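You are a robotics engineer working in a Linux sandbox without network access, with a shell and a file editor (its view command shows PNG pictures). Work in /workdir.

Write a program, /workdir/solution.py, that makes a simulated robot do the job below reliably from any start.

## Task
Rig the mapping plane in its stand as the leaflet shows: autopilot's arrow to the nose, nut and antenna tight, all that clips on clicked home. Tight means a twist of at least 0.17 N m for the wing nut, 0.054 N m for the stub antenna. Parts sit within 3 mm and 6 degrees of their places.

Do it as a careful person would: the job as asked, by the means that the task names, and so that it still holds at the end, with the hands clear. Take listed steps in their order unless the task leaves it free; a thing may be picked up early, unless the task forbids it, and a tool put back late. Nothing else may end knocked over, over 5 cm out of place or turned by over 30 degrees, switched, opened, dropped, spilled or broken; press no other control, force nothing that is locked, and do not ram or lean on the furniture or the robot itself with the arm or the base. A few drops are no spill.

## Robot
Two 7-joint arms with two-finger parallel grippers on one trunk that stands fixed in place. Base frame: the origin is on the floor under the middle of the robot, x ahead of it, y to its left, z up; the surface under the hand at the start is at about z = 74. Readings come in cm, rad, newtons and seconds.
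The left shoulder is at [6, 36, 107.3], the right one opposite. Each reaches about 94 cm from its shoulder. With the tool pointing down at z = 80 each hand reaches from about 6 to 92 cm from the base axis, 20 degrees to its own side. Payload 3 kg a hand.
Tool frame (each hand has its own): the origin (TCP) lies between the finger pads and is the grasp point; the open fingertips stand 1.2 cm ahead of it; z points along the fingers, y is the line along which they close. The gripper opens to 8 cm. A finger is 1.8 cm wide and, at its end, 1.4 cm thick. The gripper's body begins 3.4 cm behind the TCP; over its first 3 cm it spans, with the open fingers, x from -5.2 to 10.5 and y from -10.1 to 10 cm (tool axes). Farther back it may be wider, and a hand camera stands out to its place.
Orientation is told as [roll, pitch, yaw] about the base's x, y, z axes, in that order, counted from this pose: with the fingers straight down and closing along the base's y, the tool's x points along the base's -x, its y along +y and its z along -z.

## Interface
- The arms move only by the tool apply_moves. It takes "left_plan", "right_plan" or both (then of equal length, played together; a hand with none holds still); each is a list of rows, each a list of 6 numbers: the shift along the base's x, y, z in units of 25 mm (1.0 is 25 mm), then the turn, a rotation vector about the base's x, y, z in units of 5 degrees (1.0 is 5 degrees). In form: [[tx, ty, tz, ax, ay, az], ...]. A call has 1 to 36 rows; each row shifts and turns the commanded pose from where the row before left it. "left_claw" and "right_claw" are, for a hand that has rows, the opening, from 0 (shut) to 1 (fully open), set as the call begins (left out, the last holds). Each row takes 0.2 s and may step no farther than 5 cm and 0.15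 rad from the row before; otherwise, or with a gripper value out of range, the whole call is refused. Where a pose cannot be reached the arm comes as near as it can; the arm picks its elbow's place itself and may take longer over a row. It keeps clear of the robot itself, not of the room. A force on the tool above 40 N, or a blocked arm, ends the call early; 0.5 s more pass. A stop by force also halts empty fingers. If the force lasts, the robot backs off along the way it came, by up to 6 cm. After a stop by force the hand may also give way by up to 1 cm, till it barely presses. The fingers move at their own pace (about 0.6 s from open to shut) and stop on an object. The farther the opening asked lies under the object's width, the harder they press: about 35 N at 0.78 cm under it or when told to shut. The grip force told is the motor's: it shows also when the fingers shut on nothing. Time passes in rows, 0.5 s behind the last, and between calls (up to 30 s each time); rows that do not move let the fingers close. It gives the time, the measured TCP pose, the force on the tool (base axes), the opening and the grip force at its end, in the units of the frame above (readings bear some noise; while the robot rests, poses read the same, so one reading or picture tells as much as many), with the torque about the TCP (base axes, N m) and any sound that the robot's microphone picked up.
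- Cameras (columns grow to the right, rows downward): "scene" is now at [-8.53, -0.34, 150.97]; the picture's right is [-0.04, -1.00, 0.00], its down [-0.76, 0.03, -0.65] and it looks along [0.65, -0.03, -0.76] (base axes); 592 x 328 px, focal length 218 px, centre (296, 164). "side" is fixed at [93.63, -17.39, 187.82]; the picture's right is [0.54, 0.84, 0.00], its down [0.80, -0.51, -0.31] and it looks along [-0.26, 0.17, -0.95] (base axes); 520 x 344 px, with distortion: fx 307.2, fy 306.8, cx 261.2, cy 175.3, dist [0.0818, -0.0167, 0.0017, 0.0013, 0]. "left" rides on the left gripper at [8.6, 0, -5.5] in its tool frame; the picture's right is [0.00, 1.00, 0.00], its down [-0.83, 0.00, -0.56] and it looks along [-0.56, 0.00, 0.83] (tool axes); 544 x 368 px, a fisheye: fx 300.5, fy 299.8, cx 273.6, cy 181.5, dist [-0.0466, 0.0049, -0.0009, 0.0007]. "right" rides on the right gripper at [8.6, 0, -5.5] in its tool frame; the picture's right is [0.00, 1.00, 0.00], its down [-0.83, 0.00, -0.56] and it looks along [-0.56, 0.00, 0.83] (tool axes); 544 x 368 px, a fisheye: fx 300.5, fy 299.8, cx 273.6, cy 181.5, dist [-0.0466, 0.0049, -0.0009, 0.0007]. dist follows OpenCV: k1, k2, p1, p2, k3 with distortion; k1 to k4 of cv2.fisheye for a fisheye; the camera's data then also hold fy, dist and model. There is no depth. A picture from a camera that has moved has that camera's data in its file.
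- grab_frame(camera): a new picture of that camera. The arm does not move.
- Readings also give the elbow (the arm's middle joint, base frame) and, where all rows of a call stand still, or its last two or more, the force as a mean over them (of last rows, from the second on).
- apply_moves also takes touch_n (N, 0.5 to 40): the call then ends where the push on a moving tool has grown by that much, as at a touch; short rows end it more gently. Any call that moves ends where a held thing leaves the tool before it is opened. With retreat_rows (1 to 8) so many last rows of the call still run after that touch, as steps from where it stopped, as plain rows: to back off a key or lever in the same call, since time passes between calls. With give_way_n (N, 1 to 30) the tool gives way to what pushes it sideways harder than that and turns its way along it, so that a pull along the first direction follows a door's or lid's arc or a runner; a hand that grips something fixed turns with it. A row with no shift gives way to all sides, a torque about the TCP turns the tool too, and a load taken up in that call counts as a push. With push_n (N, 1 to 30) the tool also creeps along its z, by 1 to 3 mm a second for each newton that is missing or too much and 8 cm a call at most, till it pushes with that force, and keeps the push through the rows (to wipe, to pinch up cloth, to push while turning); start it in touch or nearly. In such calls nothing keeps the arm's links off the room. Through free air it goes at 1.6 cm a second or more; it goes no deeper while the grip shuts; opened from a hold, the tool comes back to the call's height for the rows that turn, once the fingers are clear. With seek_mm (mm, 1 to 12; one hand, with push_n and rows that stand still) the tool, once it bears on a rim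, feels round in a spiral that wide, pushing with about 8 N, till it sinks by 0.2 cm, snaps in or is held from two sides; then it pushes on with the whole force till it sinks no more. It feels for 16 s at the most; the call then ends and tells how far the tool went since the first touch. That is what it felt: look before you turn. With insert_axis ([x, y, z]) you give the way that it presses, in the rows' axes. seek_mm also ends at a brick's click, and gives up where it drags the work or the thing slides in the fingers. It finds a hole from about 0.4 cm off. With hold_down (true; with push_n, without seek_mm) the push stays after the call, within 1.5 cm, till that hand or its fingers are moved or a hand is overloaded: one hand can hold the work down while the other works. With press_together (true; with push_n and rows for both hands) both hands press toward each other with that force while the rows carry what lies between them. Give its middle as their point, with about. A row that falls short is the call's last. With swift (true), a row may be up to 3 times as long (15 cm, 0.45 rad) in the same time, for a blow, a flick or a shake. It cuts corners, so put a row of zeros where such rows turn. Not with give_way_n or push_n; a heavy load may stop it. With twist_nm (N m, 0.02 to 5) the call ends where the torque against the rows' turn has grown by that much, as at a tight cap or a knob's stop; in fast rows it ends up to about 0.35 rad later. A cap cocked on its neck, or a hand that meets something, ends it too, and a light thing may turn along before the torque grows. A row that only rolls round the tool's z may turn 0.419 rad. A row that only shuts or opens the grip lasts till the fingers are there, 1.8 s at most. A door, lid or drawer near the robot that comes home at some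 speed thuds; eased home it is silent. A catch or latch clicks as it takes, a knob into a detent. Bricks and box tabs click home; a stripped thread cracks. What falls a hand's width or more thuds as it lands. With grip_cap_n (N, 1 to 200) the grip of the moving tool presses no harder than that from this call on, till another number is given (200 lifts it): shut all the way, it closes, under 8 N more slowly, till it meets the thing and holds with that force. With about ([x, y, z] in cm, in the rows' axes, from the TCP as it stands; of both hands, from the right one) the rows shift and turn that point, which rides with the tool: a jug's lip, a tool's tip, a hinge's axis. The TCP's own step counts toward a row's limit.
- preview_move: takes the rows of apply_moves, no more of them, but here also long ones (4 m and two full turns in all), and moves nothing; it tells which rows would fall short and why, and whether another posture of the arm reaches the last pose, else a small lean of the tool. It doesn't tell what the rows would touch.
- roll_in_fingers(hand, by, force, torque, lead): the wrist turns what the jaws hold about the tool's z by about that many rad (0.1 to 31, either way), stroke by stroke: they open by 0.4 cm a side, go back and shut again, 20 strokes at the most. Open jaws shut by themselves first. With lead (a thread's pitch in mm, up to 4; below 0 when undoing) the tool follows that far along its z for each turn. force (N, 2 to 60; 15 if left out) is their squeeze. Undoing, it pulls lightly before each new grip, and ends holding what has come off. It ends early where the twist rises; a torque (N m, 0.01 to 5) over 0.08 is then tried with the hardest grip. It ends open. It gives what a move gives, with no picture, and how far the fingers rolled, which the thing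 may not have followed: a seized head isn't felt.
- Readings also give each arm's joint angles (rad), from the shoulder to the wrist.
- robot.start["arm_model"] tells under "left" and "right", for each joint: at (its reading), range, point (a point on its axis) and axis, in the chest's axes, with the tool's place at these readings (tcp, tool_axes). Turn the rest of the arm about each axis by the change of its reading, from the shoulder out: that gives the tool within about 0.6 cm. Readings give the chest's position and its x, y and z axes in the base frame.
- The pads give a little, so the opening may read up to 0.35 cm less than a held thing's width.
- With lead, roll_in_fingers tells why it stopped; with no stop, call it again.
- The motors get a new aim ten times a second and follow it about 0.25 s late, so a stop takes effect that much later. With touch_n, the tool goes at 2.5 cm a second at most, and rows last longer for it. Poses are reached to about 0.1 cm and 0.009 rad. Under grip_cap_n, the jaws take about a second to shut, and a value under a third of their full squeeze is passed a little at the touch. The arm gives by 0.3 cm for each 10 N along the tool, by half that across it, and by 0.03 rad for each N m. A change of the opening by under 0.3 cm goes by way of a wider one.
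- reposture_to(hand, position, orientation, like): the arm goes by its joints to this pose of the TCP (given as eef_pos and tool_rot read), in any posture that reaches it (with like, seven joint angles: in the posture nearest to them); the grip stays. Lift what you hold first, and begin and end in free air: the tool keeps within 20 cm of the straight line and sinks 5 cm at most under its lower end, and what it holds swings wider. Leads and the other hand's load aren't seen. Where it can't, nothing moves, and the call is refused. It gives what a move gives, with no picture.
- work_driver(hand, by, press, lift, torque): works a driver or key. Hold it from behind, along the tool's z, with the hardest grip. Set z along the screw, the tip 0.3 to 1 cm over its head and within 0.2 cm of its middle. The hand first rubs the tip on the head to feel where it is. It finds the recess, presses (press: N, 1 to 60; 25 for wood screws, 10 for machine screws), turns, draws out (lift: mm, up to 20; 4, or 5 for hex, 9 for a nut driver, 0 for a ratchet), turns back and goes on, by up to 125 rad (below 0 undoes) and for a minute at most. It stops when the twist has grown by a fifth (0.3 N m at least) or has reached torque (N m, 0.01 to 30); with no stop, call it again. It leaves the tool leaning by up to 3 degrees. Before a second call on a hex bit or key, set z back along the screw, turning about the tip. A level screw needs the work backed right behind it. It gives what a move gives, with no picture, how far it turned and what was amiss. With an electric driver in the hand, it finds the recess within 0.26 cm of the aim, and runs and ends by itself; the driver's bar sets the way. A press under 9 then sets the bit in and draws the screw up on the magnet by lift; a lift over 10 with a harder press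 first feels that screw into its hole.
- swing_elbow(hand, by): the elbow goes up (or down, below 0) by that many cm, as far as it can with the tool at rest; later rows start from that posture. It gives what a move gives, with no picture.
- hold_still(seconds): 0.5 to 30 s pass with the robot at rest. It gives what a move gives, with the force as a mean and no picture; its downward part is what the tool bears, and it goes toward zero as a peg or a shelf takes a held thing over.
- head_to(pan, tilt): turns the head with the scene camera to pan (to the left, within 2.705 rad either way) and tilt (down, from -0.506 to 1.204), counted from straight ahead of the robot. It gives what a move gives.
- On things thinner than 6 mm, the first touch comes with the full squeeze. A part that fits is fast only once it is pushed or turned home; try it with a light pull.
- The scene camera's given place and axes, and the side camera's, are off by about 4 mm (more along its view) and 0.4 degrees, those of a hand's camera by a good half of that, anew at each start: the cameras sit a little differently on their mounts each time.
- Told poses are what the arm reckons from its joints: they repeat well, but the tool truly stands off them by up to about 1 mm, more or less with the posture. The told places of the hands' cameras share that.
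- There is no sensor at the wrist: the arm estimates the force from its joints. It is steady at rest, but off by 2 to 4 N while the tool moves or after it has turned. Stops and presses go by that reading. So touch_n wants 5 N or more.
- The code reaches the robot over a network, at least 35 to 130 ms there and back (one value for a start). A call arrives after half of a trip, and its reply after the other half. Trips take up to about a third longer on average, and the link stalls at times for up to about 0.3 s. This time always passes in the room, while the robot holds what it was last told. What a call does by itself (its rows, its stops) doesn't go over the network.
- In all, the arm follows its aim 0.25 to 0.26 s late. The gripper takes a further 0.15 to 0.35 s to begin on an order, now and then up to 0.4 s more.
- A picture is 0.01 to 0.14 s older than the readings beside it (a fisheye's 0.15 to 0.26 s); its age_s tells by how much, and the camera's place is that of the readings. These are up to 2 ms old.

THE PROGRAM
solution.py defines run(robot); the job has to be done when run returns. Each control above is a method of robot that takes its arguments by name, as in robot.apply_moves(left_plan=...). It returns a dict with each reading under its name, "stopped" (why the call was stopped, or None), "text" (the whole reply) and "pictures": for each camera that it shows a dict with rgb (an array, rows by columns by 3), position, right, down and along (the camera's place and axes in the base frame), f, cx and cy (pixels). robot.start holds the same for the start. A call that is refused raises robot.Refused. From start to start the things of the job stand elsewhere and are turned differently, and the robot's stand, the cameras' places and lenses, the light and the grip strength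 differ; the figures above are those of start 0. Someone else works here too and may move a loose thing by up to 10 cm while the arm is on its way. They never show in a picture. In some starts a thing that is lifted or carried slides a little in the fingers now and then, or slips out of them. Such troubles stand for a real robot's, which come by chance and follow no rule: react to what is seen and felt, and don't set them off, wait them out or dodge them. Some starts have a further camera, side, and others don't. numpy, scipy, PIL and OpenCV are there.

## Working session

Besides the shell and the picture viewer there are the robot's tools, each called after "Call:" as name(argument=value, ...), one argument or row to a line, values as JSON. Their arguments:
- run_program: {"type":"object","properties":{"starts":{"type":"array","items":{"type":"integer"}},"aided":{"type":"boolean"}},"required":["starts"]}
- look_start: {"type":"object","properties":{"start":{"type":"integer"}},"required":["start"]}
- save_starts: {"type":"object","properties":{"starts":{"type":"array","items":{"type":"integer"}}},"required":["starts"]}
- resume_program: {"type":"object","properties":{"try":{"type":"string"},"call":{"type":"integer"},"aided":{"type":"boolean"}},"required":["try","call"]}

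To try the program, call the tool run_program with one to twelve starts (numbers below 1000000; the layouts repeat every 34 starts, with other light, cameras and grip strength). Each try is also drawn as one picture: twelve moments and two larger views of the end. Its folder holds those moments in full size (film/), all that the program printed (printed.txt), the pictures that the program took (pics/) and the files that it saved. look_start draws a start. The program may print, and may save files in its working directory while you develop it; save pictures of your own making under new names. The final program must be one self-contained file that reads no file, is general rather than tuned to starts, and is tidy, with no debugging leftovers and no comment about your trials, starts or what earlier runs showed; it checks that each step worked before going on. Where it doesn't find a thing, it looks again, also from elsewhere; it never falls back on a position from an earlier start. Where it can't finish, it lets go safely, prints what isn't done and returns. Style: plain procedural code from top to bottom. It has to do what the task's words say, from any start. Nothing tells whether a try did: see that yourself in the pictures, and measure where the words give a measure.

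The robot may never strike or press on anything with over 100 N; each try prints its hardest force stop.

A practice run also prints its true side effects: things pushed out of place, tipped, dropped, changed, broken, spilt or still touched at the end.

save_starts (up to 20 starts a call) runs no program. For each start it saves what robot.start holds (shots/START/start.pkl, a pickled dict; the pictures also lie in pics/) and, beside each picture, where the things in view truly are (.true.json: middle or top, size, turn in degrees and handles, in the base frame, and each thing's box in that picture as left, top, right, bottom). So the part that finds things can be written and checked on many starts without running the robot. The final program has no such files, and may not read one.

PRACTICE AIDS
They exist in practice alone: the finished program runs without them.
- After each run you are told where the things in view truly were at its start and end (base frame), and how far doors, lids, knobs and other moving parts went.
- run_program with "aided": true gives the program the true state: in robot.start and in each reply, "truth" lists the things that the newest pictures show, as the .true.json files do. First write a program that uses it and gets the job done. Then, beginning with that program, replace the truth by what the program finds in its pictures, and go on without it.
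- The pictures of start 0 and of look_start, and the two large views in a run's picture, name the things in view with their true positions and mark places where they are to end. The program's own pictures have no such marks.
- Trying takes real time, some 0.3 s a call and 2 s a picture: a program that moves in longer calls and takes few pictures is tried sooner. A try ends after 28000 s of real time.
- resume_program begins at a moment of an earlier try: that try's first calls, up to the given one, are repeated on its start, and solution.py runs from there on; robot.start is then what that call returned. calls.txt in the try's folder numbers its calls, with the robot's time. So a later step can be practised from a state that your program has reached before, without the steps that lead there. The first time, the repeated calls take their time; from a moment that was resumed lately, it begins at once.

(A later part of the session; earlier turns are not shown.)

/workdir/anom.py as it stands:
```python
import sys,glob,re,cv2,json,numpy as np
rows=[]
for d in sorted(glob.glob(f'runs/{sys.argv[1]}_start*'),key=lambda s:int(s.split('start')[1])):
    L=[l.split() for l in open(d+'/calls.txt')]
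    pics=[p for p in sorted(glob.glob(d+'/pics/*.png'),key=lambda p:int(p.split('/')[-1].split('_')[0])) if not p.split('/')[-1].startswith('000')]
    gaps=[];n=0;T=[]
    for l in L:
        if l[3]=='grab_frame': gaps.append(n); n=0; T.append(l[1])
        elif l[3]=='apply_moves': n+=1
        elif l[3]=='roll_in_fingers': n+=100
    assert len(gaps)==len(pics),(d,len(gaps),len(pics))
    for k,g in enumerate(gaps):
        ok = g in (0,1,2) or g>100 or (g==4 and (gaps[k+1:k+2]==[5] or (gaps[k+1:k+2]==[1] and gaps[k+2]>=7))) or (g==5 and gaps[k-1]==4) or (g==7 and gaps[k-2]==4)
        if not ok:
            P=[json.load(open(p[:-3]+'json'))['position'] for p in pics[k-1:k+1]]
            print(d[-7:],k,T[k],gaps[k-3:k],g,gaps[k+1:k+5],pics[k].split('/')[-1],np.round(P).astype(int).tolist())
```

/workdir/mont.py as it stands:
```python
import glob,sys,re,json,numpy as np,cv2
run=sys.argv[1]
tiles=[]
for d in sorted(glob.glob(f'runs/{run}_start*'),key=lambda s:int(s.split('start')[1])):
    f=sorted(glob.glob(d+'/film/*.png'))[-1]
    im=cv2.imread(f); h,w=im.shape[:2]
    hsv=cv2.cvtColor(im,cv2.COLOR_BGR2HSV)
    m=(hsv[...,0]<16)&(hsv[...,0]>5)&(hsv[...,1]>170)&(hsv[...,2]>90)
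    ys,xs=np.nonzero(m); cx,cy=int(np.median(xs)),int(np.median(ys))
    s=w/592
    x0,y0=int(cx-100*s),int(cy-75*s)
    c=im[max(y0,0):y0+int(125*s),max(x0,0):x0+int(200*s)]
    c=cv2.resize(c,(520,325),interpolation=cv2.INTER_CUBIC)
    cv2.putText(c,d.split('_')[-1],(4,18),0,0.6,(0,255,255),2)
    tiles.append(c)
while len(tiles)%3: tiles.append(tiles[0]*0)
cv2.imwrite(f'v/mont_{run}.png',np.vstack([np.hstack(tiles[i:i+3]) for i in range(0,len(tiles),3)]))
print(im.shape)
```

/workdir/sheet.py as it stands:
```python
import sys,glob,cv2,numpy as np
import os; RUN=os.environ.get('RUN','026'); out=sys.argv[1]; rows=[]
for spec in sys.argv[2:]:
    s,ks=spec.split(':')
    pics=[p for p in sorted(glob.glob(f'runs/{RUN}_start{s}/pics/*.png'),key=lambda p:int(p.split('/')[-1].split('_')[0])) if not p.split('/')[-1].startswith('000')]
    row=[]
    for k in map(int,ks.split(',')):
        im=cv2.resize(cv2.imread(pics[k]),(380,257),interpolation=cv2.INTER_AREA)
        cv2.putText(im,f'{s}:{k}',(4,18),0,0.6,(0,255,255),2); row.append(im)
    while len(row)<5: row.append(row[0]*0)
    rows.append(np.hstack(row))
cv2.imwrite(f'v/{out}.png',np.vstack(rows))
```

Call:
run_program(
  starts=[133,117,187,190,197,84,87,89,90,91,92,94],
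)

```text
start 133: the program ran to its end; ended at 2062 s after 909 calls; force stops 3, the hardest at 40 N; side effects: none; picture: runs/034_start133/film.png
truly, at the start (base frame, cm): plane battery middle [33.9, 23.9, 75.7], turned -48.0 degrees; mapping camera middle [37.8, 14.0, 75.7], turned 134.0 degrees; autopilot middle [42.5, 21.7, 75.6], turned -154.0 degrees; red-banded wing middle [61.0, -36.0, 76.7], turned -4.0 degrees; wing servo middle [26.5, 26.0, 75.4], turned 120.0 degrees; green-banded wing middle [33.2, 48.2, 76.7], turned -140.0 degrees; wing servo middle [62.6, 17.2, 75.4], turned 96.0 degrees; wing clamp middle [61.4, 26.9, 74.4], turned 142.0 degrees; tailplane middle [64.2, -22.9, 74.4], turned -175.0 degrees; bay hatch middle [83.2, 30.4, 75.6], turned -73.0 degrees; gps puck middle [31.6, 37.2, 74.7], turned 59.0 degrees; wing nut middle [70.3, 19.9, 74.7], turned 126.0 degrees; tail fin middle [58.8, -5.0, 78.1], turned 95.0 degrees; stub antenna middle [35.8, -47.4, 77.0], turned 107.0 degrees; motor pod middle [35.3, -11.7, 75.7], turned -177.0 degrees; motor pod middle [33.0, -28.3, 75.7], turned 91.0 degrees
truly, at the end (base frame, cm): plane battery middle [34.9, 5.0, 80.1], turned -90.0 degrees; mapping camera middle [39.7, 5.0, 80.1], turned 90.0 degrees; autopilot middle [43.3, 4.9, 80.0], turned -90.0 degrees; red-banded wing middle [50.6, -9.3, 83.7], turned -90.0 degrees; wing servo middle [50.0, -11.6, 85.3], turned 90.0 degrees; green-banded wing middle [50.6, 19.3, 83.7], turned -90.0 degrees; wing servo middle [49.9, 21.5, 85.3], turned 90.0 degrees; wing clamp middle [50.6, 5.0, 84.2], turned 90.0 degrees; tailplane middle [66.6, 5.0, 82.4], turned -90.0 degrees; bay hatch middle [38.6, 5.0, 81.9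], turned -90.0 degrees; gps puck middle [38.6, 5.0, 83.4], turned 64.0 degrees; wing nut middle [50.6, 5.0, 85.3], turned 86.0 degrees; tail fin middle [66.8, 5.0, 86.9], turned -90.0 degrees; stub antenna middle [58.4, 5.0, 85.8], turned 105.0 degrees; motor pod middle [48.2, 14.2, 85.6], turned -90.0 degrees; motor pod middle [48.2, -4.3, 85.6], turned -89.0 degrees
The plane is rigged.

start 117: the program ran to its end; ended at 1366 s after 654 calls; force stops 0; side effects: none; picture: runs/034_start117/film.png
truly, at the start (base frame, cm): plane battery middle [60.7, 18.9, 75.7], turned 97.0 degrees; mapping camera middle [36.1, 34.8, 75.7], turned 143.0 degrees; autopilot middle [47.0, 18.8, 75.6], turned -43.0 degrees; red-banded wing middle [71.9, -30.6, 76.1], turned 10.0 degrees; wing servo middle [76.8, 20.4, 75.4], turned 86.0 degrees; green-banded wing middle [51.1, 59.0, 76.0], turned -11.0 degrees; wing servo middle [33.2, 44.4, 75.4], turned 55.0 degrees; wing clamp middle [75.0, 45.2, 74.4], turned 128.0 degrees; tailplane middle [89.6, -16.5, 74.4], turned 22.0 degrees; bay hatch middle [73.4, 30.8, 75.6], turned 2.0 degrees; gps puck middle [45.8, 36.1, 74.7], turned 129.0 degrees; wing nut middle [64.1, 36.2, 74.7], turned -91.0 degrees; tail fin middle [34.9, -18.5, 78.1], turned -23.0 degrees; stub antenna middle [65.7, 2.2, 77.0], turned 12.0 degrees; motor pod middle [52.9, -2.5, 75.7], turned 55.0 degrees; motor pod middle [37.0, -7.3, 75.7], turned 87.0 degrees
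truly, at the end (base frame, cm): plane battery middle [39.7, 10.1, 80.1], turned 90.0 degrees; mapping camera middle [44.5, 10.0, 80.1], turned 90.0 degrees; red-banded wing middle [55.4, -4.3, 83.7], turned -90.0 degrees; wing servo middle [54.7, -6.5, 85.3], turned 90.0 degrees; green-banded wing middle [55.5, 24.2, 83.7], turned -90.0 degrees; wing servo middle [54.9, 26.5, 85.3], turned 90.0 degrees; wing clamp middle [55.5, 10.0, 84.2], turned 90.0 degrees; tailplane middle [71.5, 9.9, 82.4], turned -90.0 degrees; bay hatch middle [43.4, 10.0, 81.9], turned -90.0 degrees; gps puck middle [43.4, 10.0, 83.4], turned 134.0 degrees; wing nut middle [55.4, 10.0, 85.3], turned -146.0 degrees; tail fin middle [71.7, 9.9, 86.9], turned -90.0 degrees; stub antenna middle [63.2, 10.0, 85.8], turned -12.0 degrees; motor pod middle [53.1, 19.2, 85.6], turned -91.0 degrees; motor pod middle [53.1, 0.8, 85.6], turned -90.0 degrees; winglet middle [55.1, -16.6, 86.7], turned -90.0 degrees
The plane is rigged.

start 187: the program ran to its end; ended at 1613 s after 748 calls; force stops 0; side effects: none; picture: runs/034_start187/film.png
truly, at the start (base frame, cm): plane battery middle [62.5, 21.0, 75.7], turned 141.0 degrees; mapping camera middle [71.3, 32.3, 75.7], turned 145.0 degrees; autopilot middle [76.7, 25.1, 75.6], turned -21.0 degrees; red-banded wing middle [76.2, -37.1, 76.7], turned -5.0 degrees; wing servo middle [75.2, 8.9, 75.4], turned 145.0 degrees; green-banded wing middle [87.5, 40.6, 75.1], turned 93.0 degrees; wing servo middle [57.7, 11.4, 75.4], turned -151.0 degrees; wing clamp middle [63.8, 29.7, 74.4], turned 8.0 degrees; tailplane middle [90.0, -18.4, 74.4], turned -96.0 degrees; bay hatch middle [85.0, 14.0, 75.6], turned 84.0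 degrees; gps puck middle [53.0, 15.1, 74.7], turned -27.0 degrees; wing nut middle [87.6, 6.7, 74.7], turned -121.0 degrees; tail fin middle [78.4, -10.7, 78.1], turned 72.0 degrees; stub antenna middle [64.9, -51.1, 77.0], turned -11.0 degrees; motor pod middle [56.3, -12.4, 75.7], turned 13.0 degrees; motor pod middle [52.9, -26.6, 75.7], turned -121.0 degrees
truly, at the end (base frame, cm): plane battery middle [54.7, 0.0, 80.1], turned 90.0 degrees; mapping camera middle [59.6, 0.0, 80.1], turned 90.0 degrees; autopilot middle [63.2, 0.0, 80.0], turned -90.0 degrees; red-banded wing middle [70.4, -14.2, 83.7], turned -90.0 degrees; wing servo middle [69.8, 16.5, 85.3], turned 90.0 degrees; green-banded wing middle [70.4, 14.3, 83.7], turned -90.0 degrees; wing servo middle [69.8, -16.4, 85.3], turned -90.0 degrees; wing clamp middle [70.4, 0.1, 84.2], turned -90.0 degrees; tailplane middle [86.4, 0.1, 82.4], turned -90.0 degrees; bay hatch middle [58.4, 0.1, 81.9], turned 90.0 degrees; gps puck middle [58.4, 0.1, 83.4], turned -58.0 degrees; wing nut middle [70.4, 0.1, 85.3], turned 76.0 degrees; tail fin middle [86.7, 0.1, 86.9], turned -90.0 degrees; stub antenna middle [78.2, 0.1, 85.8], turned -8.0 degrees; motor pod middle [68.1, -9.2, 85.6], turned -89.0 degrees; motor pod middle [68.0, 9.2, 85.6], turned -89.0 degrees
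The plane is rigged.

start 190: the program ran to its end; ended at 1426 s after 650 calls; force stops 0; side effects: none; picture: runs/034_start190/film.png
truly, at the start (base frame, cm): plane battery middle [58.6, 4.8, 75.7], turned 19.0 degrees; mapping camera middle [56.6, 20.6, 75.7], turned 23.0 degrees; autopilot middle [77.9, 20.0, 75.6], turned 47.0 degrees; red-banded wing middle [63.0, -53.6, 75.1], turned 160.0 degrees; wing servo middle [64.2, -19.5, 75.4], turned -37.0 degrees; green-banded wing middle [57.1, 45.4, 76.2], turned -114.0 degrees; wing servo middle [50.8, 2.7, 75.4], turned 100.0 degrees; wing clamp middle [87.6, 15.7, 74.4], turned -21.0 degrees; tailplane middle [91.0, -37.5, 74.4], turned -91.0 degrees; bay hatch middle [86.0, 34.0, 75.6], turned -42.0 degrees; gps puck middle [48.6, 9.8, 74.7], turned -46.0 degrees; wing nut middle [63.9, 12.6, 74.7], turned -120.0 degrees; tail fin middle [65.5, -35.0, 78.1], turned -30.0 degrees; stub antenna middle [88.2, -17.4, 77.0], turned 119.0 degrees; motor pod middle [53.5, -18.7, 75.7], turned -74.0 degrees; motor pod middle [52.1, -32.0, 75.7], turned -89.0 degrees
truly, at the end (base frame, cm): plane battery middle [54.8, -5.0, 80.1], turned 90.0 degrees; mapping camera middle [59.7, -5.0, 80.1], turned 90.0 degrees; red-banded wing middle [70.6, -19.2, 83.7], turned -90.0 degrees; wing servo middle [70.1, -21.4, 85.3], turned -90.0 degrees; green-banded wing middle [70.7, 9.3, 83.7], turned -90.0 degrees; wing servo middle [70.1, 11.6, 85.3], turned 90.0 degrees; wing clamp middle [70.6, -4.9, 84.2], turned -90.0 degrees; tailplane middle [86.6, -4.9, 82.4], turned -90.0 degrees; bay hatch middle [58.6, -4.9, 81.9], turned -90.0 degrees; gps puck middle [58.6, -4.9, 83.4],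 turned -56.0 degrees; wing nut middle [70.6, -4.9, 85.3], turned 158.0 degrees; tail fin middle [86.8, -4.9, 86.9], turned -90.0 degrees; stub antenna middle [78.4, -4.9, 85.8], turned -160.0 degrees; motor pod middle [68.3, 4.2, 85.6], turned -90.0 degrees; motor pod middle [68.3, -14.2, 85.6], turned -89.0 degrees; winglet middle [70.5, 21.6, 86.7], turned -91.0 degrees
The plane is rigged.

start 197: the program ran to its end; ended at 1512 s after 656 calls; force stops 1, the hardest at 40 N; side effects: none; picture: runs/034_start197/film.png
truly, at the start (base frame, cm): plane battery middle [57.4, 17.2, 75.7], turned -3.0 degrees; mapping camera middle [53.8, 27.1, 75.7], turned -88.0 degrees; autopilot middle [63.3, 9.8, 75.6], turned 48.0 degrees; red-banded wing middle [81.6, -38.4, 76.4], turned -104.0 degrees; wing servo middle [71.3, 32.5, 75.4], turned -82.0 degrees; green-banded wing middle [70.1, 41.6, 76.7], turned -177.0 degrees; wing servo middle [92.0, 33.2, 75.4], turned -104.0 degrees; wing clamp middle [80.7, -8.9, 74.4], turned 77.0 degrees; tailplane middle [92.4, -38.2, 74.4], turned 125.0 degrees; bay hatch middle [85.6, 16.7, 75.6], turned -130.0 degrees; gps puck middle [48.6, 21.9, 74.7], turned 162.0 degrees; wing nut middle [77.9, 31.7, 74.8], turned -90.0 degrees; tail fin middle [52.9, -41.9, 78.1], turned -103.0 degrees; stub antenna middle [88.9, -16.6, 77.0], turned -179.0 degrees; motor pod middle [61.8, -16.2, 75.7], turned -155.0 degrees; motor pod middle [59.7, -29.9, 75.7], turned -93.0 degrees
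truly, at the end (base frame, cm): plane battery middle [54.7, 0.1, 80.1], turned -90.0 degrees; mapping camera middle [59.5, 0.0, 80.1], turned -90.0 degrees; autopilot middle [63.1, 0.1, 80.0], turned -90.0 degrees; red-banded wing middle [70.4, -14.3, 83.7], turned -90.0 degrees; wing servo middle [69.8, -16.5, 85.3], turned 90.0 degrees; green-banded wing middle [70.5, 14.2, 83.7], turned -90.0 degrees; wing servo middle [69.8, 16.5, 85.3], turned 90.0 degrees; wing clamp middle [70.4, 0.0, 84.2], turned 90.0 degrees; tailplane middle [86.4, -0.1, 82.4], turned -90.0 degrees; bay hatch middle [58.4, 0.0, 81.9], turned -90.0 degrees; gps puck middle [58.4, 0.0, 83.4], turned 116.0 degrees; wing nut middle [70.4, 0.0, 85.3], turned -129.0 degrees; tail fin middle [86.7, -0.1, 86.9], turned -90.0 degrees; stub antenna middle [78.2, 0.0, 85.8], turned 38.0 degrees; motor pod middle [68.1, 9.2, 85.6], turned -90.0 degrees; motor pod middle [68.1, -9.2, 85.6], turned -90.0 degrees
The plane is rigged.

start 84: the program ran to its end; ended at 1261 s after 586 calls; force stops 0; side effects: none; picture: runs/034_start84/film.png
truly, at the start (base frame, cm): plane battery middle [51.3, 8.6, 75.7], turned -77.0 degrees; mapping camera middle [58.3, 21.2, 75.7], turned -49.0 degrees; autopilot middle [70.7, 1.5, 75.6], turned -10.0 degrees; red-banded wing middle [57.4, -48.8, 75.9], turned 168.0 degrees; wing servo middle [52.8, 21.1, 75.4], turned -36.0 degrees; green-banded wing middle [61.8, 38.8, 76.4], turned -131.0 degrees; wing servo middle [60.1, 5.4, 75.4], turned 19.0 degrees; wing clamp middle [78.6, 2.7, 74.4], turned -97.0 degrees; tailplane middle [88.7, -32.5, 74.4], turned 161.0 degrees; bay hatch middle [75.1, 14.9, 75.6], turned -149.0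 degrees; gps puck middle [45.4, 18.3, 74.7], turned 72.0 degrees; wing nut middle [85.1, 13.6, 74.8], turned -60.0 degrees; tail fin middle [83.1, -17.0, 78.1], turned 37.0 degrees; stub antenna middle [41.8, -27.6, 77.0], turned 32.0 degrees; motor pod middle [47.0, -16.6, 75.7], turned 95.0 degrees; motor pod middle [60.5, -25.1, 75.7], turned -2.0 degrees
truly, at the end (base frame, cm): plane battery middle [49.8, -4.9, 80.1], turned 90.0 degrees; mapping camera middle [54.5, -4.9, 80.1], turned 90.0 degrees; autopilot middle [58.2, -4.9, 80.0], turned -90.0 degrees; red-banded wing middle [65.5, -19.2, 83.7], turned -90.0 degrees; wing servo middle [64.9, 11.6, 85.3], turned 90.0 degrees; green-banded wing middle [65.5, 9.3, 83.7], turned -90.0 degrees; wing servo middle [65.0, -21.4, 85.3], turned -90.0 degrees; wing clamp middle [65.5, -5.0, 84.2], turned -90.0 degrees; tailplane middle [81.4, -5.0, 82.4], turned -90.0 degrees; bay hatch middle [53.5, -4.9, 81.9], turned -90.0 degrees; gps puck middle [53.5, -4.9, 83.4], turned 66.0 degrees; wing nut middle [65.5, -5.0, 85.3], turned -100.0 degrees; tail fin middle [81.7, -5.0, 86.9], turned -90.0 degrees; stub antenna middle [73.3, -5.0, 85.8], turned 37.0 degrees; motor pod middle [63.2, 4.2, 85.6], turned -89.0 degrees; motor pod middle [63.2, -14.2, 85.6], turned -89.0 degrees
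The plane is rigged.

start 87: the program ran to its end; ended at 1274 s after 625 calls; force stops 0; side effects: none; picture: runs/034_start87/film.png
truly, at the start (base frame, cm): plane battery middle [51.2, 15.1, 75.7], turned -88.0 degrees; mapping camera middle [53.3, -4.6, 75.7], turned 128.0 degrees; autopilot middle [48.9, 26.8, 75.6], turned -108.0 degrees; red-banded wing middle [49.7, -42.2, 76.5], turned -19.0 degrees; wing servo middle [52.4, 20.3, 75.4], turned 178.0 degrees; green-banded wing middle [39.6, 50.5, 76.1], turned -91.0 degrees; wing servo middle [72.4, 24.3, 75.4], turned -126.0 degrees; wing clamp middle [67.8, 13.3, 74.4], turned 19.0 degrees; tailplane middle [71.1, -21.7, 74.4], turned 9.0 degrees; bay hatch middle [72.7, 36.4, 75.6], turned -102.0 degrees; gps puck middle [41.9, 19.4, 74.7], turned -99.0 degrees; wing nut middle [80.9, 19.2, 74.7], turned 36.0 degrees; tail fin middle [72.6, -3.7, 78.1], turned -114.0 degrees; stub antenna middle [70.4, -32.8, 77.0], turned -47.0 degrees; motor pod middle [43.3, -7.6, 75.7], turned -89.0 degrees; motor pod middle [49.0, -21.7, 75.7], turned 171.0 degrees
truly, at the end (base frame, cm): plane battery middle [44.8, 5.1, 80.1], turned -90.0 degrees; mapping camera middle [49.6, 5.1, 80.1], turned -90.0 degrees; red-banded wing middle [60.6, -9.2, 83.7], turned -90.0 degrees; wing servo middle [60.0, -11.4, 85.3], turned -90.0 degrees; green-banded wing middle [60.6, 19.3, 83.7], turned -90.0 degrees; wing servo middle [59.9, 21.5, 85.3], turned -90.0 degrees; wing clamp middle [60.5, 5.1, 84.2], turned 90.0 degrees; tailplane middle [76.5, 5.1, 82.4], turned -90.0 degrees; bay hatch middle [48.5, 5.1, 81.9], turned -90.0 degrees; gps puck middle [48.5, 5.1, 83.4], turned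 -123.0 degrees; wing nut middle [60.5, 5.1, 85.3], turned -6.0 degrees; tail fin middle [76.7, 5.1, 86.9], turned -89.0 degrees; stub antenna middle [68.3, 5.1, 85.8], turned -37.0 degrees; motor pod middle [58.2, 14.3, 85.6], turned -91.0 degrees; motor pod middle [58.2, -4.1, 85.6], turned -90.0 degrees; winglet middle [60.4, -21.5, 86.7], turned -89.0 degrees
The plane is rigged.

start 89: the program ran to its end; ended at 1336 s after 626 calls; force stops 0; side effects: none; picture: runs/034_start89/film.png
truly, at the start (base frame, cm): plane battery middle [40.9, 6.6, 75.7], turned -49.0 degrees; mapping camera middle [55.2, 8.8, 75.7], turned -65.0 degrees; autopilot middle [45.6, 20.2, 75.6], turned -39.0 degrees; red-banded wing middle [52.8, -51.0, 75.5], turned 98.0 degrees; wing servo middle [57.9, 26.7, 75.4], turned 67.0 degrees; green-banded wing middle [46.4, 37.7, 76.4], turned 88.0 degrees; wing servo middle [56.0, 43.3, 75.4], turned 29.0 degrees; wing clamp middle [89.9, 24.8, 74.4], turned -6.0 degrees; tailplane middle [81.3, -25.4, 74.4], turned -91.0 degrees; bay hatch middle [70.8, 25.3, 75.6], turned -77.0 degrees; gps puck middle [77.7, 10.1, 74.7], turned -96.0 degrees; wing nut middle [70.1, 14.5, 74.8], turned -180.0 degrees; tail fin middle [69.4, -14.8, 78.1], turned -148.0 degrees; stub antenna middle [47.7, -27.2, 77.0], turned 120.0 degrees; motor pod middle [44.5, -17.4, 75.7], turned 161.0 degrees; motor pod middle [58.0, -24.9, 75.7], turned 95.0 degrees
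truly, at the end (base frame, cm): plane battery middle [44.8, -5.0, 80.1], turned -90.0 degrees; mapping camera middle [49.6, -5.0, 80.1], turned -90.0 degrees; red-banded wing middle [60.6, -19.2, 83.7], turned -90.0 degrees; wing servo middle [60.0, -21.5, 85.3], turned 90.0 degrees; green-banded wing middle [60.5, 9.3, 83.7], turned -90.0 degrees; wing servo middle [59.9, 11.5, 85.3], turned -90.0 degrees; wing clamp middle [60.5, -5.0, 84.2], turned -90.0 degrees; tailplane middle [76.6, -4.9, 82.4], turned -89.0 degrees; bay hatch middle [48.6, -5.0, 81.9], turned -90.0 degrees; gps puck middle [48.6, -5.0, 83.4], turned -89.0 degrees; wing nut middle [60.6, -5.0, 85.3], turned 144.0 degrees; tail fin middle [76.8, -4.9, 86.9], turned -90.0 degrees; stub antenna middle [68.4, -4.9, 85.8], turned 133.0 degrees; motor pod middle [58.2, -14.2, 85.6], turned -90.0 degrees; motor pod middle [58.2, 4.3, 85.6], turned -91.0 degrees; winglet middle [60.5, -31.5, 86.7], turned -88.0 degrees
The plane is rigged.

start 90: the program ran to its end; ended at 1096 s after 490 calls; force stops 0; side effects: none; picture: runs/034_start90/film.png
truly, at the start (base frame, cm): plane battery middle [35.6, 19.0, 75.7], turned -84.0 degrees; mapping camera middle [29.8, -10.5, 75.7], turned 84.0 degrees; autopilot middle [36.9, 8.8, 75.6], turned 54.0 degrees; red-banded wing middle [45.8, -52.0, 76.0], turned -32.0 degrees; wing servo middle [42.7, 21.0, 75.4], turned 102.0 degrees; green-banded wing middle [47.5, 52.4, 75.1], turned 8.0 degrees; wing servo middle [41.5, 7.6, 75.4], turned -4.0 degrees; wing clamp middle [69.7, 14.1, 74.4], turned 30.0 degrees; tailplane middle [69.6, -34.8, 74.4], turned -86.0 degrees; bay hatch middle [71.0, 41.4, 75.6], turned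 2.0 degrees; gps puck middle [61.6, 30.6, 74.7], turned -155.0 degrees; wing nut middle [85.3, 34.4, 74.7], turned -70.0 degrees; tail fin middle [82.1, -26.7, 78.1], turned 115.0 degrees; stub antenna middle [60.4, -9.9, 77.0], turned 24.0 degrees; motor pod middle [43.0, -13.6, 75.7], turned -65.0 degrees; motor pod middle [40.3, -27.9, 75.7], turned -83.0 degrees
truly, at the end (base frame, cm): plane battery middle [39.8, 0.0, 80.1], turned -90.0 degrees; mapping camera middle [44.6, 0.0, 80.1], turned 90.0 degrees; autopilot middle [48.2, 0.0, 80.0], turned -90.0 degrees; red-banded wing middle [55.6, -14.3, 83.7], turned -90.0 degrees; wing servo middle [55.1, 16.4, 85.3], turned 89.0 degrees; green-banded wing middle [55.7, 14.2, 83.7], turned -91.0 degrees; wing servo middle [55.0, -16.5, 85.3], turned -90.0 degrees; wing clamp middle [55.5, 0.0, 84.2], turned -91.0 degrees; tailplane middle [71.5, -0.1, 82.4], turned -90.0 degrees; bay hatch middle [43.5, 0.0, 81.9], turned -90.0 degrees; gps puck middle [43.5, 0.0, 83.4], turned -180.0 degrees; wing nut middle [55.5, 0.0, 85.3], turned -80.0 degrees; tail fin middle [71.8, -0.1, 86.9], turned -90.0 degrees; stub antenna middle [63.3, 0.0, 85.8], turned 13.0 degrees; motor pod middle [53.3, 9.2, 85.6], turned -91.0 degrees; motor pod middle [53.2, -9.2, 85.6], turned -89.0 degrees
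The plane is rigged.

start 91: the program ran to its end; ended at 1454 s after 648 calls; force stops 0; side effects: none; picture: runs/034_start91/film.png
truly, at the start (base frame, cm): plane battery middle [70.6, 18.7, 75.7], turned -27.0 degrees; mapping camera middle [45.3, 44.6, 75.7], turned 26.0 degrees; autopilot middle [45.9, 34.4, 75.6], turned 42.0 degrees; red-banded wing middle [68.1, -33.2, 76.0], turned 178.0 degrees; wing servo middle [47.6, 26.5, 75.4], turned -165.0 degrees; green-banded wing middle [74.4, 49.0, 76.1], turned 15.0 degrees; wing servo middle [41.2, 18.7, 75.4], turned 140.0 degrees; wing clamp middle [79.3, 47.9, 74.4], turned 11.0 degrees; tailplane middle [83.6, -8.5, 74.4], turned -100.0 degrees; bay hatch middle [54.7, 24.3, 75.6], turned 174.0 degrees; gps puck middle [60.1, 45.6, 74.7], turned -91.0 degrees; wing nut middle [83.9, 21.8, 74.7], turned 145.0 degrees; tail fin middle [92.2, -18.9, 78.1], turned 162.0 degrees; stub antenna middle [61.1, -17.1, 77.0], turned 134.0 degrees; motor pod middle [50.7, -4.0, 75.7], turned -82.0 degrees; motor pod middle [50.4, -19.5, 75.7], turned -42.0 degrees
truly, at the end (base frame, cm): plane battery middle [49.8, 10.0, 80.1], turned -90.0 degrees; mapping camera middle [54.6, 10.0, 80.1], turned 90.0 degrees; autopilot middle [58.2, 10.1, 80.0], turned -90.0 degrees; red-banded wing middle [65.5, -4.2, 83.7], turned -90.0 degrees; wing servo middle [65.0, 26.5, 85.3], turned -91.0 degrees; green-banded wing middle [65.5, 24.3, 83.7], turned -90.0 degrees; wing servo middle [64.9, -6.4, 85.3], turned 90.0 degrees; wing clamp middle [65.5, 10.1, 84.2], turned -90.0 degrees; tailplane middle [81.6, 10.1, 82.4], turned -90.0 degrees; bay hatch middle [53.5, 10.0, 81.9], turned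 90.0 degrees; gps puck middle [53.5, 10.0, 83.4], turned -174.0 degrees; wing nut middle [65.5, 10.0, 85.3], turned 78.0 degrees; tail fin middle [108.3, -32.6, 74.7], turned 125.0 degrees; stub antenna middle [50.1, 36.0, 77.0], turned -106.0 degrees; motor pod middle [63.2, 19.3, 85.6], turned -91.0 degrees; motor pod middle [63.2, 0.9, 85.6], turned -90.0 degrees
Stopped: there is no way to get at the fin. Not done: fin, antenna

start 92: the program ran to its end; ended at 1421 s after 569 calls; force stops 0; side effects: none; picture: runs/034_start92/film.png
truly, at the start (base frame, cm): plane battery middle [40.1, 25.7, 75.7], turned -4.0 degrees; mapping camera middle [43.9, 40.2, 75.7], turned -168.0 degrees; autopilot middle [39.8, 33.4, 75.6], turned 155.0 degrees; red-banded wing middle [50.1, -31.0, 76.7], turned -5.0 degrees; wing servo middle [53.6, 26.0, 75.4], turned 178.0 degrees; green-banded wing middle [60.2, 63.4, 76.0], turned 7.0 degrees; wing servo middle [48.9, 41.9, 75.4], turned -113.0 degrees; wing clamp middle [79.8, 45.7, 74.4], turned -7.0 degrees; tailplane middle [78.3, -9.6, 74.4], turned -87.0 degrees; bay hatch middle [73.0, 31.6, 75.6], turned 26.0 degrees; gps puck middle [53.3, 32.0, 74.7], turned 26.0 degrees; wing nut middle [54.2, 45.9, 74.7], turned 68.0 degrees; tail fin middle [68.7, -12.4, 78.1], turned -94.0 degrees; stub antenna middle [71.9, -22.5, 77.0], turned 23.0 degrees; motor pod middle [41.2, 3.4, 75.7], turned 100.0 degrees; motor pod middle [56.3, -3.3, 75.7], turned 111.0 degrees
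truly, at the end (base frame, cm): plane battery middle [44.8, 15.0, 80.1], turned -90.0 degrees; mapping camera middle [49.6, 15.0, 80.1], turned -90.0 degrees; autopilot middle [53.2, 15.0, 80.0], turned -91.0 degrees; red-banded wing middle [60.5, 0.7, 83.7], turned -90.0 degrees; wing servo middle [59.9, -1.5, 85.3], turned -90.0 degrees; green-banded wing middle [60.7, 29.2, 83.7], turned -91.0 degrees; wing servo middle [60.1, 31.5, 85.3], turned -91.0 degrees; wing clamp middle [60.5, 15.0, 84.2], turned -90.0 degrees; tailplane middle [76.5, 14.9, 82.4], turned -90.0 degrees; bay hatch middle [48.5, 15.0, 81.9], turned 90.0 degrees; gps puck middle [48.5, 15.0, 83.4], turned 31.0 degrees; wing nut middle [60.5, 15.0, 85.3], turned 41.0 degrees; tail fin middle [76.8, 14.9, 86.9], turned -91.0 degrees; stub antenna middle [68.3, 15.0, 85.8], turned 5.0 degrees; motor pod middle [58.2, 5.8, 85.6], turned -90.0 degrees; motor pod middle [58.3, 24.2, 85.6], turned -91.0 degrees
The plane is rigged.

start 94: the program ran to its end; ended at 1143 s after 528 calls; force stops 0; side effects: none; picture: runs/034_start94/film.png
truly, at the start (base frame, cm): plane battery middle [49.3, 5.5, 75.7], turned 57.0 degrees; mapping camera middle [37.3, 17.8, 75.7], turned 49.0 degrees; autopilot middle [54.5, 22.7, 75.6], turned -55.0 degrees; red-banded wing middle [67.8, -48.2, 76.5], turned -32.0 degrees; wing servo middle [46.9, 26.3, 75.4], turned -137.0 degrees; green-banded wing middle [43.4, 42.4, 76.4], turned 179.0 degrees; wing servo middle [68.3, 3.4, 75.4], turned -89.0 degrees; wing clamp middle [88.0, 31.2, 74.4], turned 52.0 degrees; tailplane middle [72.7, -49.7, 74.4], turned -89.0 degrees; bay hatch middle [77.4, 8.6, 75.6], turned 22.0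 degrees; gps puck middle [70.1, 30.1, 74.7], turned -104.0 degrees; wing nut middle [66.5, 7.4, 74.7], turned 67.0 degrees; tail fin middle [71.8, -14.7, 78.1], turned -104.0 degrees; stub antenna middle [49.5, -16.9, 77.0], turned 173.0 degrees; motor pod middle [39.9, -18.8, 75.7], turned -87.0 degrees; motor pod middle [42.4, -32.6, 75.7], turned -105.0 degrees
truly, at the end (base frame, cm): plane battery middle [44.7, -5.0, 80.1], turned -90.0 degrees; mapping camera middle [49.5, -5.0, 80.1], turned 90.0 degrees; autopilot middle [53.1, -4.9, 80.0], turned -90.0 degrees; red-banded wing middle [60.4, -19.2, 83.7], turned -90.0 degrees; wing servo middle [59.8, 11.5, 85.3], turned -90.0 degrees; green-banded wing middle [60.4, 9.3, 83.7], turned -90.0 degrees; wing servo middle [59.7, -21.5, 85.3], turned -90.0 degrees; wing clamp middle [60.5, -4.9, 84.2], turned -90.0 degrees; tailplane middle [76.4, -5.0, 82.4], turned -90.0 degrees; bay hatch middle [48.4, -5.0, 81.9], turned -90.0 degrees; gps puck middle [48.4, -5.0, 83.4], turned -175.0 degrees; wing nut middle [60.4, -5.0, 85.3], turned 17.0 degrees; tail fin middle [76.7, -4.9, 86.9], turned -90.0 degrees; stub antenna middle [68.2, -4.9, 85.8], turned -11.0 degrees; motor pod middle [58.1, 4.2, 85.6], turned -89.0 degrees; motor pod middle [58.1, -14.1, 85.6], turned -90.0 degrees
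The plane is rigged.
```

```bash
cd /workdir && python mont.py 034; python anom.py 034 | grep -E "t91|133|197" | cut -c1-200
```

```text
(400, 640, 3)
start91 20 96.3 [1, 4, 1] 10 [1, 1, 4, 1] 069_left.png [[58, 10, 91], [58, 10, 94]]
start91 42 238.8 [5, 1, 1] 3 [1, 1, 1, 1] 167_left.png [[56, 38, 83], [69, 45, 101]]
start91 61 358.5 [7, 2, 1] 6 [1, 1, 1, 1] 237_right.png [[82, -17, 84], [93, -19, 101]]
start91 130 960.8 [7, 1, 1] 5 [5, 2, 1, 4] 525_right.png [[84, -4, 87], [52, -20, 94]]
start91 131 969.2 [1, 1, 5] 5 [2, 1, 4, 1] 531_right.png [[52, -20, 94], [52, -20, 91]]
start91 137 1042.5 [4, 1, 7] 4 [1, 1, 1, 1] 561_right.png [[82, 1, 96], [96, -25, 101]]
start91 142 1077.1 [1, 1, 1] 3 [1, 1, 1, 1] 573_right.png [[92, -44, 99], [96, -25, 101]]
start91 147 1117.6 [1, 1, 1] 3 [1, 1, 1, 1] 587_right.png [[92, -44, 98], [96, -25, 101]]
start91 152 1154.7 [1, 1, 1] 3 [1, 1, 3, 1] 601_right.png [[92, -44, 98], [96, -25, 101]]
start91 155 1165.7 [3, 1, 1] 3 [1, 3, 1, 1] 610_right.png [[92, -22, 99], [97, -33, 92]]
start91 157 1190.7 [1, 3, 1] 3 [1, 1, 1, 1] 616_right.png [[92, -44, 98], [96, -25, 101]]
start91 162 1224.6 [1, 1, 1] 3 [1, 1, 1, 1] 629_right.png [[92, -44, 98], [96, -25, 101]]
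start91 167 1261.2 [1, 1, 1] 3 [1, 1, 1, 1] 641_right.png [[92, -44, 99], [96, -25, 101]]
start91 172 1299.0 [1, 1, 1] 3 [1, 1, 1, 1] 654_right.png [[92, -44, 98], [96, -25, 101]]
start91 177 1338.2 [1, 1, 1] 3 [1, 1, 3, 1] 666_right.png [[92, -44, 98], [96, -25, 101]]
start91 180 1348.4 [3, 1, 1] 3 [1, 3, 1, 1] 674_right.png [[92, -22, 99], [97, -33, 92]]
start91 182 1380.4 [1, 3, 1] 3 [1, 1, 1, 1] 681_right.png [[92, -44, 98], [96, -25, 101]]
start91 187 1417.5 [1, 1, 1] 3 [1, 1, 1, 1] 693_right.png [[92, -44, 99], [96, -25, 101]]
tart133 19 77.9 [7, 1, 1] 7 [3, 1, 1, 1] 063_right.png [[39, 12, 90], [59, -25, 101]]
tart133 20 87.3 [1, 1, 7] 3 [1, 1, 1, 1] 068_right.png [[59, -25, 101], [45, -17, 101]]
tart133 28 165.4 [1, 2, 1] 10 [1, 1, 5, 7] 103_left.png [[52, -5, 89], [50, -11, 98]]
tart133 31 188.2 [10, 1, 1] 5 [7, 1, 1, 1] 116_left.png [[43, -21, 81], [65, 38, 96]]
tart133 32 200.3 [1, 1, 5] 7 [1, 1, 1, 1] 125_left.png [[65, 38, 96], [66, 38, 93]]
tart133 39 246.8 [1, 1, 1] 9 [1, 1, 1, 1] 153_left.png [[59, 42, 85], [71, 32, 101]]
tart133 48 313.9 [1, 2, 1] 6 [5, 1, 1, 4] 185_left.png [[95, 34, 86], [69, 60, 94]]
tart133 49 322.9 [2, 1, 6] 5 [1, 1, 4, 7] 191_left.png [[69, 60, 94], [69, 60, 90]]
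tart133 52 339.5 [5, 1, 1] 4 [7, 2, 1, 1] 201_left.png [[65, 33, 81], [74, 31, 97]]
tart133 53 352.0 [1, 1, 4] 7 [2, 1, 1, 1] 210_left.png [[74, 31, 97], [74, 31, 93]]
tart133 128 997.4 [1, 7, 2] 3 [3, 1, 1, 2] 517_right.png [[26, 17, 94], [36, 26, 101]]
tart133 129 1001.3 [7, 2, 3] 3 [1, 1, 2, 2] 522_right.png [[36, 26, 101], [30, 31, 101]]
tart133 144 1106.7 [1, 4, 1] 8 [2, 1, 3, 1] 581_left.png [[41, 14, 95], [41, 14, 99]]
tart133 147 1125.9 [8, 2, 1] 3 [1, 1, 1, 1] 592_right.png [[25, -29, 87], [42, -29, 101]]
tart133 163 1227.9 [1, 4, 1] 8 [2, 1, 4, 1] 650_left.png [[42, 32, 96], [42, 32, 100]]
tart133 176 1313.6 [7, 1, 1] 7 [1, 1, 1, 1] 704_right.png [[57, -27, 89], [74, -13, 101]]
tart133 185 1403.7 [1, 1, 1] 7 [1, 1, 1, 1] 733_right.png [[63, -36, 85], [71, -27, 101]]
tart133 194 1493.5 [1, 1, 1] 7 [1, 1, 1, 1] 760_right.png [[54, -28, 85], [72, -27, 101]]
tart133 203 1558.4 [1, 1, 1] 7 [1, 1, 1, 1] 787_right.png [[63, -22, 88], [72, -24, 101]]
tart133 216 1688.7 [5, 2, 1] 9 [1, 1, 1, 1] 835_right.png [[59, -19, 85], [75, -28, 101]]
tart133 230 1787.6 [7, 2, 1] 4 [7, 1, 2, 1] 882_right.png [[65, -22, 88], [77, -43, 86]]
tart133 231 1800.7 [2, 1, 4] 7 [1, 2, 1, 1] 890_right.png [[77, -43, 86], [77, -44, 82]]
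tart187 50 337.4 [1, 1, 1] 4 [1, 3, 1, 1] 197_left.png [[70, 39, 90], [92, 13, 96]]
tart187 173 1333.4 [8, 8, 5] 3 [1, 4, 1, 7] 682_left.png [[91, 39, 91], [76, 33, 95]]
tart187 197 1477.0 [1, 4, 1] 5 [3, 1, 4, 1] 775_right.png [[70, -40, 95], [70, -40, 92]]
tart190 143 1133.0 [4, 1, 7] 4 [1, 4, 1, 7] 589_right.png [[62, 22, 99], [48, -59, 95]]
tart197 37 248.0 [5, 1, 1] 6 [5, 1, 1, 10] 149_right.png [[90, -16, 88], [65, 29, 94]]
tart197 38 257.0 [1, 1, 6] 5 [1, 1, 10, 2] 155_right.png [[65, 29, 94], [65, 29, 91]]
tart197 41 288.5 [5, 1, 1] 10 [2, 1, 4, 1] 172_right.png [[74, -17, 82], [77, -23, 91]]
tart197 63 498.2 [5, 1, 1] 10 [1, 1, 4, 5] 274_right.png [[79, -37, 82], [74, -35, 91]]
tart197 98 890.1 [7, 1, 1] 4 [7, 1, 1, 1] 423_left.png [[70, 43, 78], [74, 46, 86]]
tart197 99 901.2 [1, 1, 4] 7 [1, 1, 1, 1] 431_left.png [[74, 46, 86], [74, 47, 83]]
tart197 117 1010.9 [1, 1, 1] 4 [7, 1, 1, 1] 485_left.png [[57, 54, 78], [65, 49, 96]]
tart197 118 1023.1 [1, 1, 4] 7 [1, 1, 1, 1] 494_left.png [[65, 49, 96], [66, 49, 93]]
tart197 154 1274.9 [7, 1, 1] 6 [1, 6, 4, 1] 635_right.png [[86, -61, 88], [85, 1, 103]]
tart197 156 1294.8 [1, 6, 1] 6 [4, 1, 4, 5] 644_right.png [[86, 5, 98], [86, 5, 100]]
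tart197 157 1307.8 [6, 1, 6] 4 [1, 4, 5, 1] 649_right.png [[86, 5, 100], [62, -44, 96]]
```

View /workdir/v/mont_034.png

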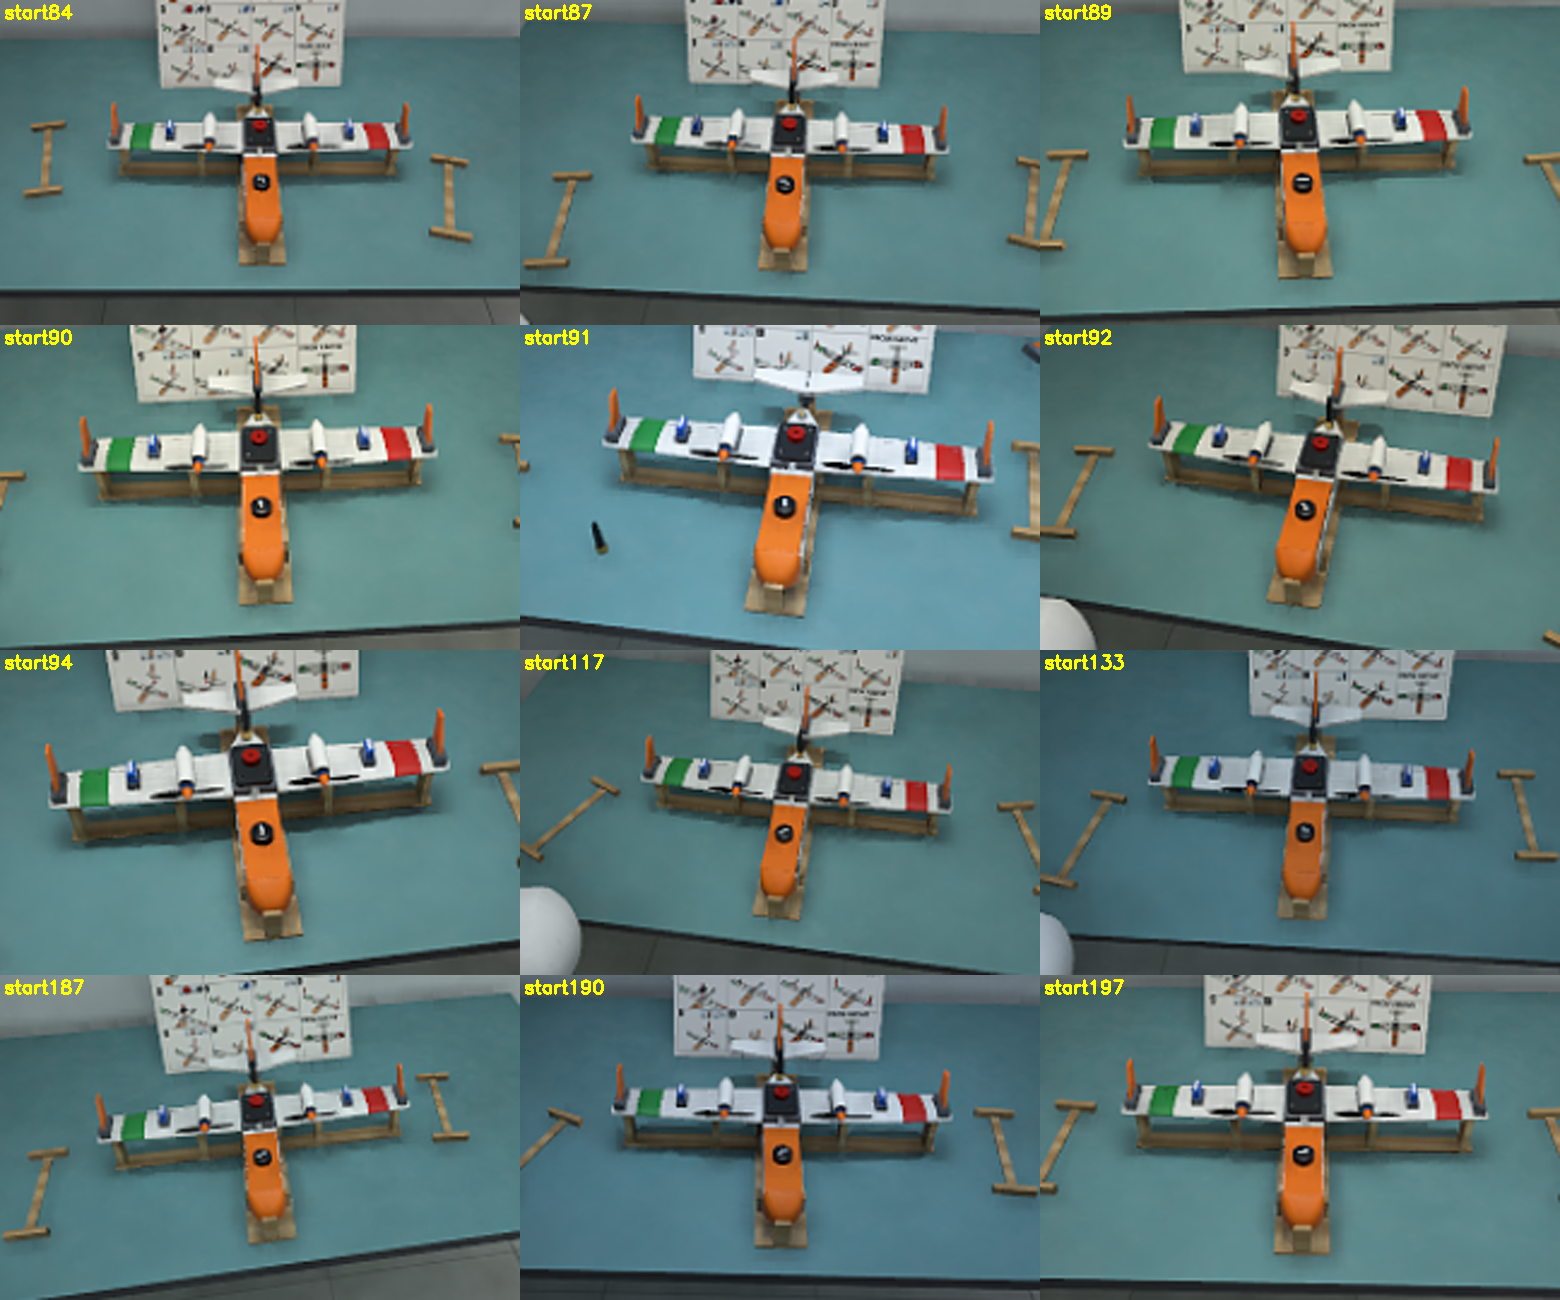

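```bash
cd /workdir && RUN=034 python sheet.py a1 91:59,60,61,62,64 91:65,67,137,140,141 133:18,19,20,23,27 133:175,176,179,184,185 133:193,194,202,203,206 133:212,213,215,216,219; for p in "91 358.5" "133 77.9" "133 1313.6" "133 1403.7" "133 1493.5" "133 1558.4" "133 1688.7"; do set -- $p; echo == $1; grep -B14 " $2 s grab" runs/034_start$1/calls.txt | awk '{printf "%s:%s:%s  ", $1,$2,substr($4,1,2)} END{print ""}'; done
```

```text
== 91
189:324.8:ap  190:324.8:gr  191:333.8:ap  192:338.8:ap  193:338.9:gr  194:340.5:ap  195:340.5:gr  196:343.4:ap  197:345.1:ap  198:346.5:ap  199:347.8:ap  200:349.7:ap  201:356.8:ap  202:358.4:re  203:358.5:gr  
== 133
37:52.0:ap  38:53.6:ap  39:53.7:gr  40:59.7:ap  41:59.8:gr  42:61.6:ap  43:61.7:gr  44:63.6:ap  45:65.0:ap  46:66.2:ap  47:70.1:ap  48:71.3:ap  49:72.3:ap  50:77.8:ap  51:77.9:gr  
== 133
633:1290.9:ap  634:1291.0:gr  635:1294.5:ap  636:1294.6:gr  637:1296.2:ap  638:1296.3:gr  639:1299.0:ap  640:1300.4:ap  641:1301.6:ap  642:1304.5:ap  643:1305.9:ap  644:1306.9:ap  645:1311.4:ap  646:1313.5:re  647:1313.6:gr  
== 133
661:1351.4:ap  662:1351.5:gr  663:1383.5:ap  664:1383.6:gr  665:1385.4:ap  666:1385.5:gr  667:1387.4:ap  668:1389.8:ap  669:1391.5:ap  670:1394.5:ap  671:1395.7:ap  672:1397.7:ap  673:1401.8:ap  674:1403.6:re  675:1403.7:gr  
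== 133
687:1437.9:ap  688:1438.0:gr  689:1471.8:ap  690:1471.9:gr  691:1473.7:ap  692:1473.8:gr  693:1475.7:ap  694:1478.0:ap  695:1479.3:ap  696:1481.5:ap  697:1482.9:ap  698:1484.9:ap  699:1491.6:ap  700:1493.4:re  701:1493.5:gr  
== 133
713:1527.4:ap  714:1527.5:gr  715:1535.6:ap  716:1535.7:gr  717:1537.5:ap  718:1537.6:gr  719:1539.4:ap  720:1541.3:ap  721:1543.4:ap  722:1544.8:ap  723:1546.6:ap  724:1555.3:ap  725:1556.5:ap  726:1558.3:re  727:1558.4:gr  
== 133
760:1663.2:re  761:1663.3:gr  762:1665.1:ap  763:1665.2:gr  764:1667.0:ap  765:1669.5:ap  766:1670.8:ap  767:1672.2:ap  768:1673.5:ap  769:1674.9:ap  770:1676.1:ap  771:1678.1:ap  772:1686.7:ap  773:1688.6:re  774:1688.7:gr  
```

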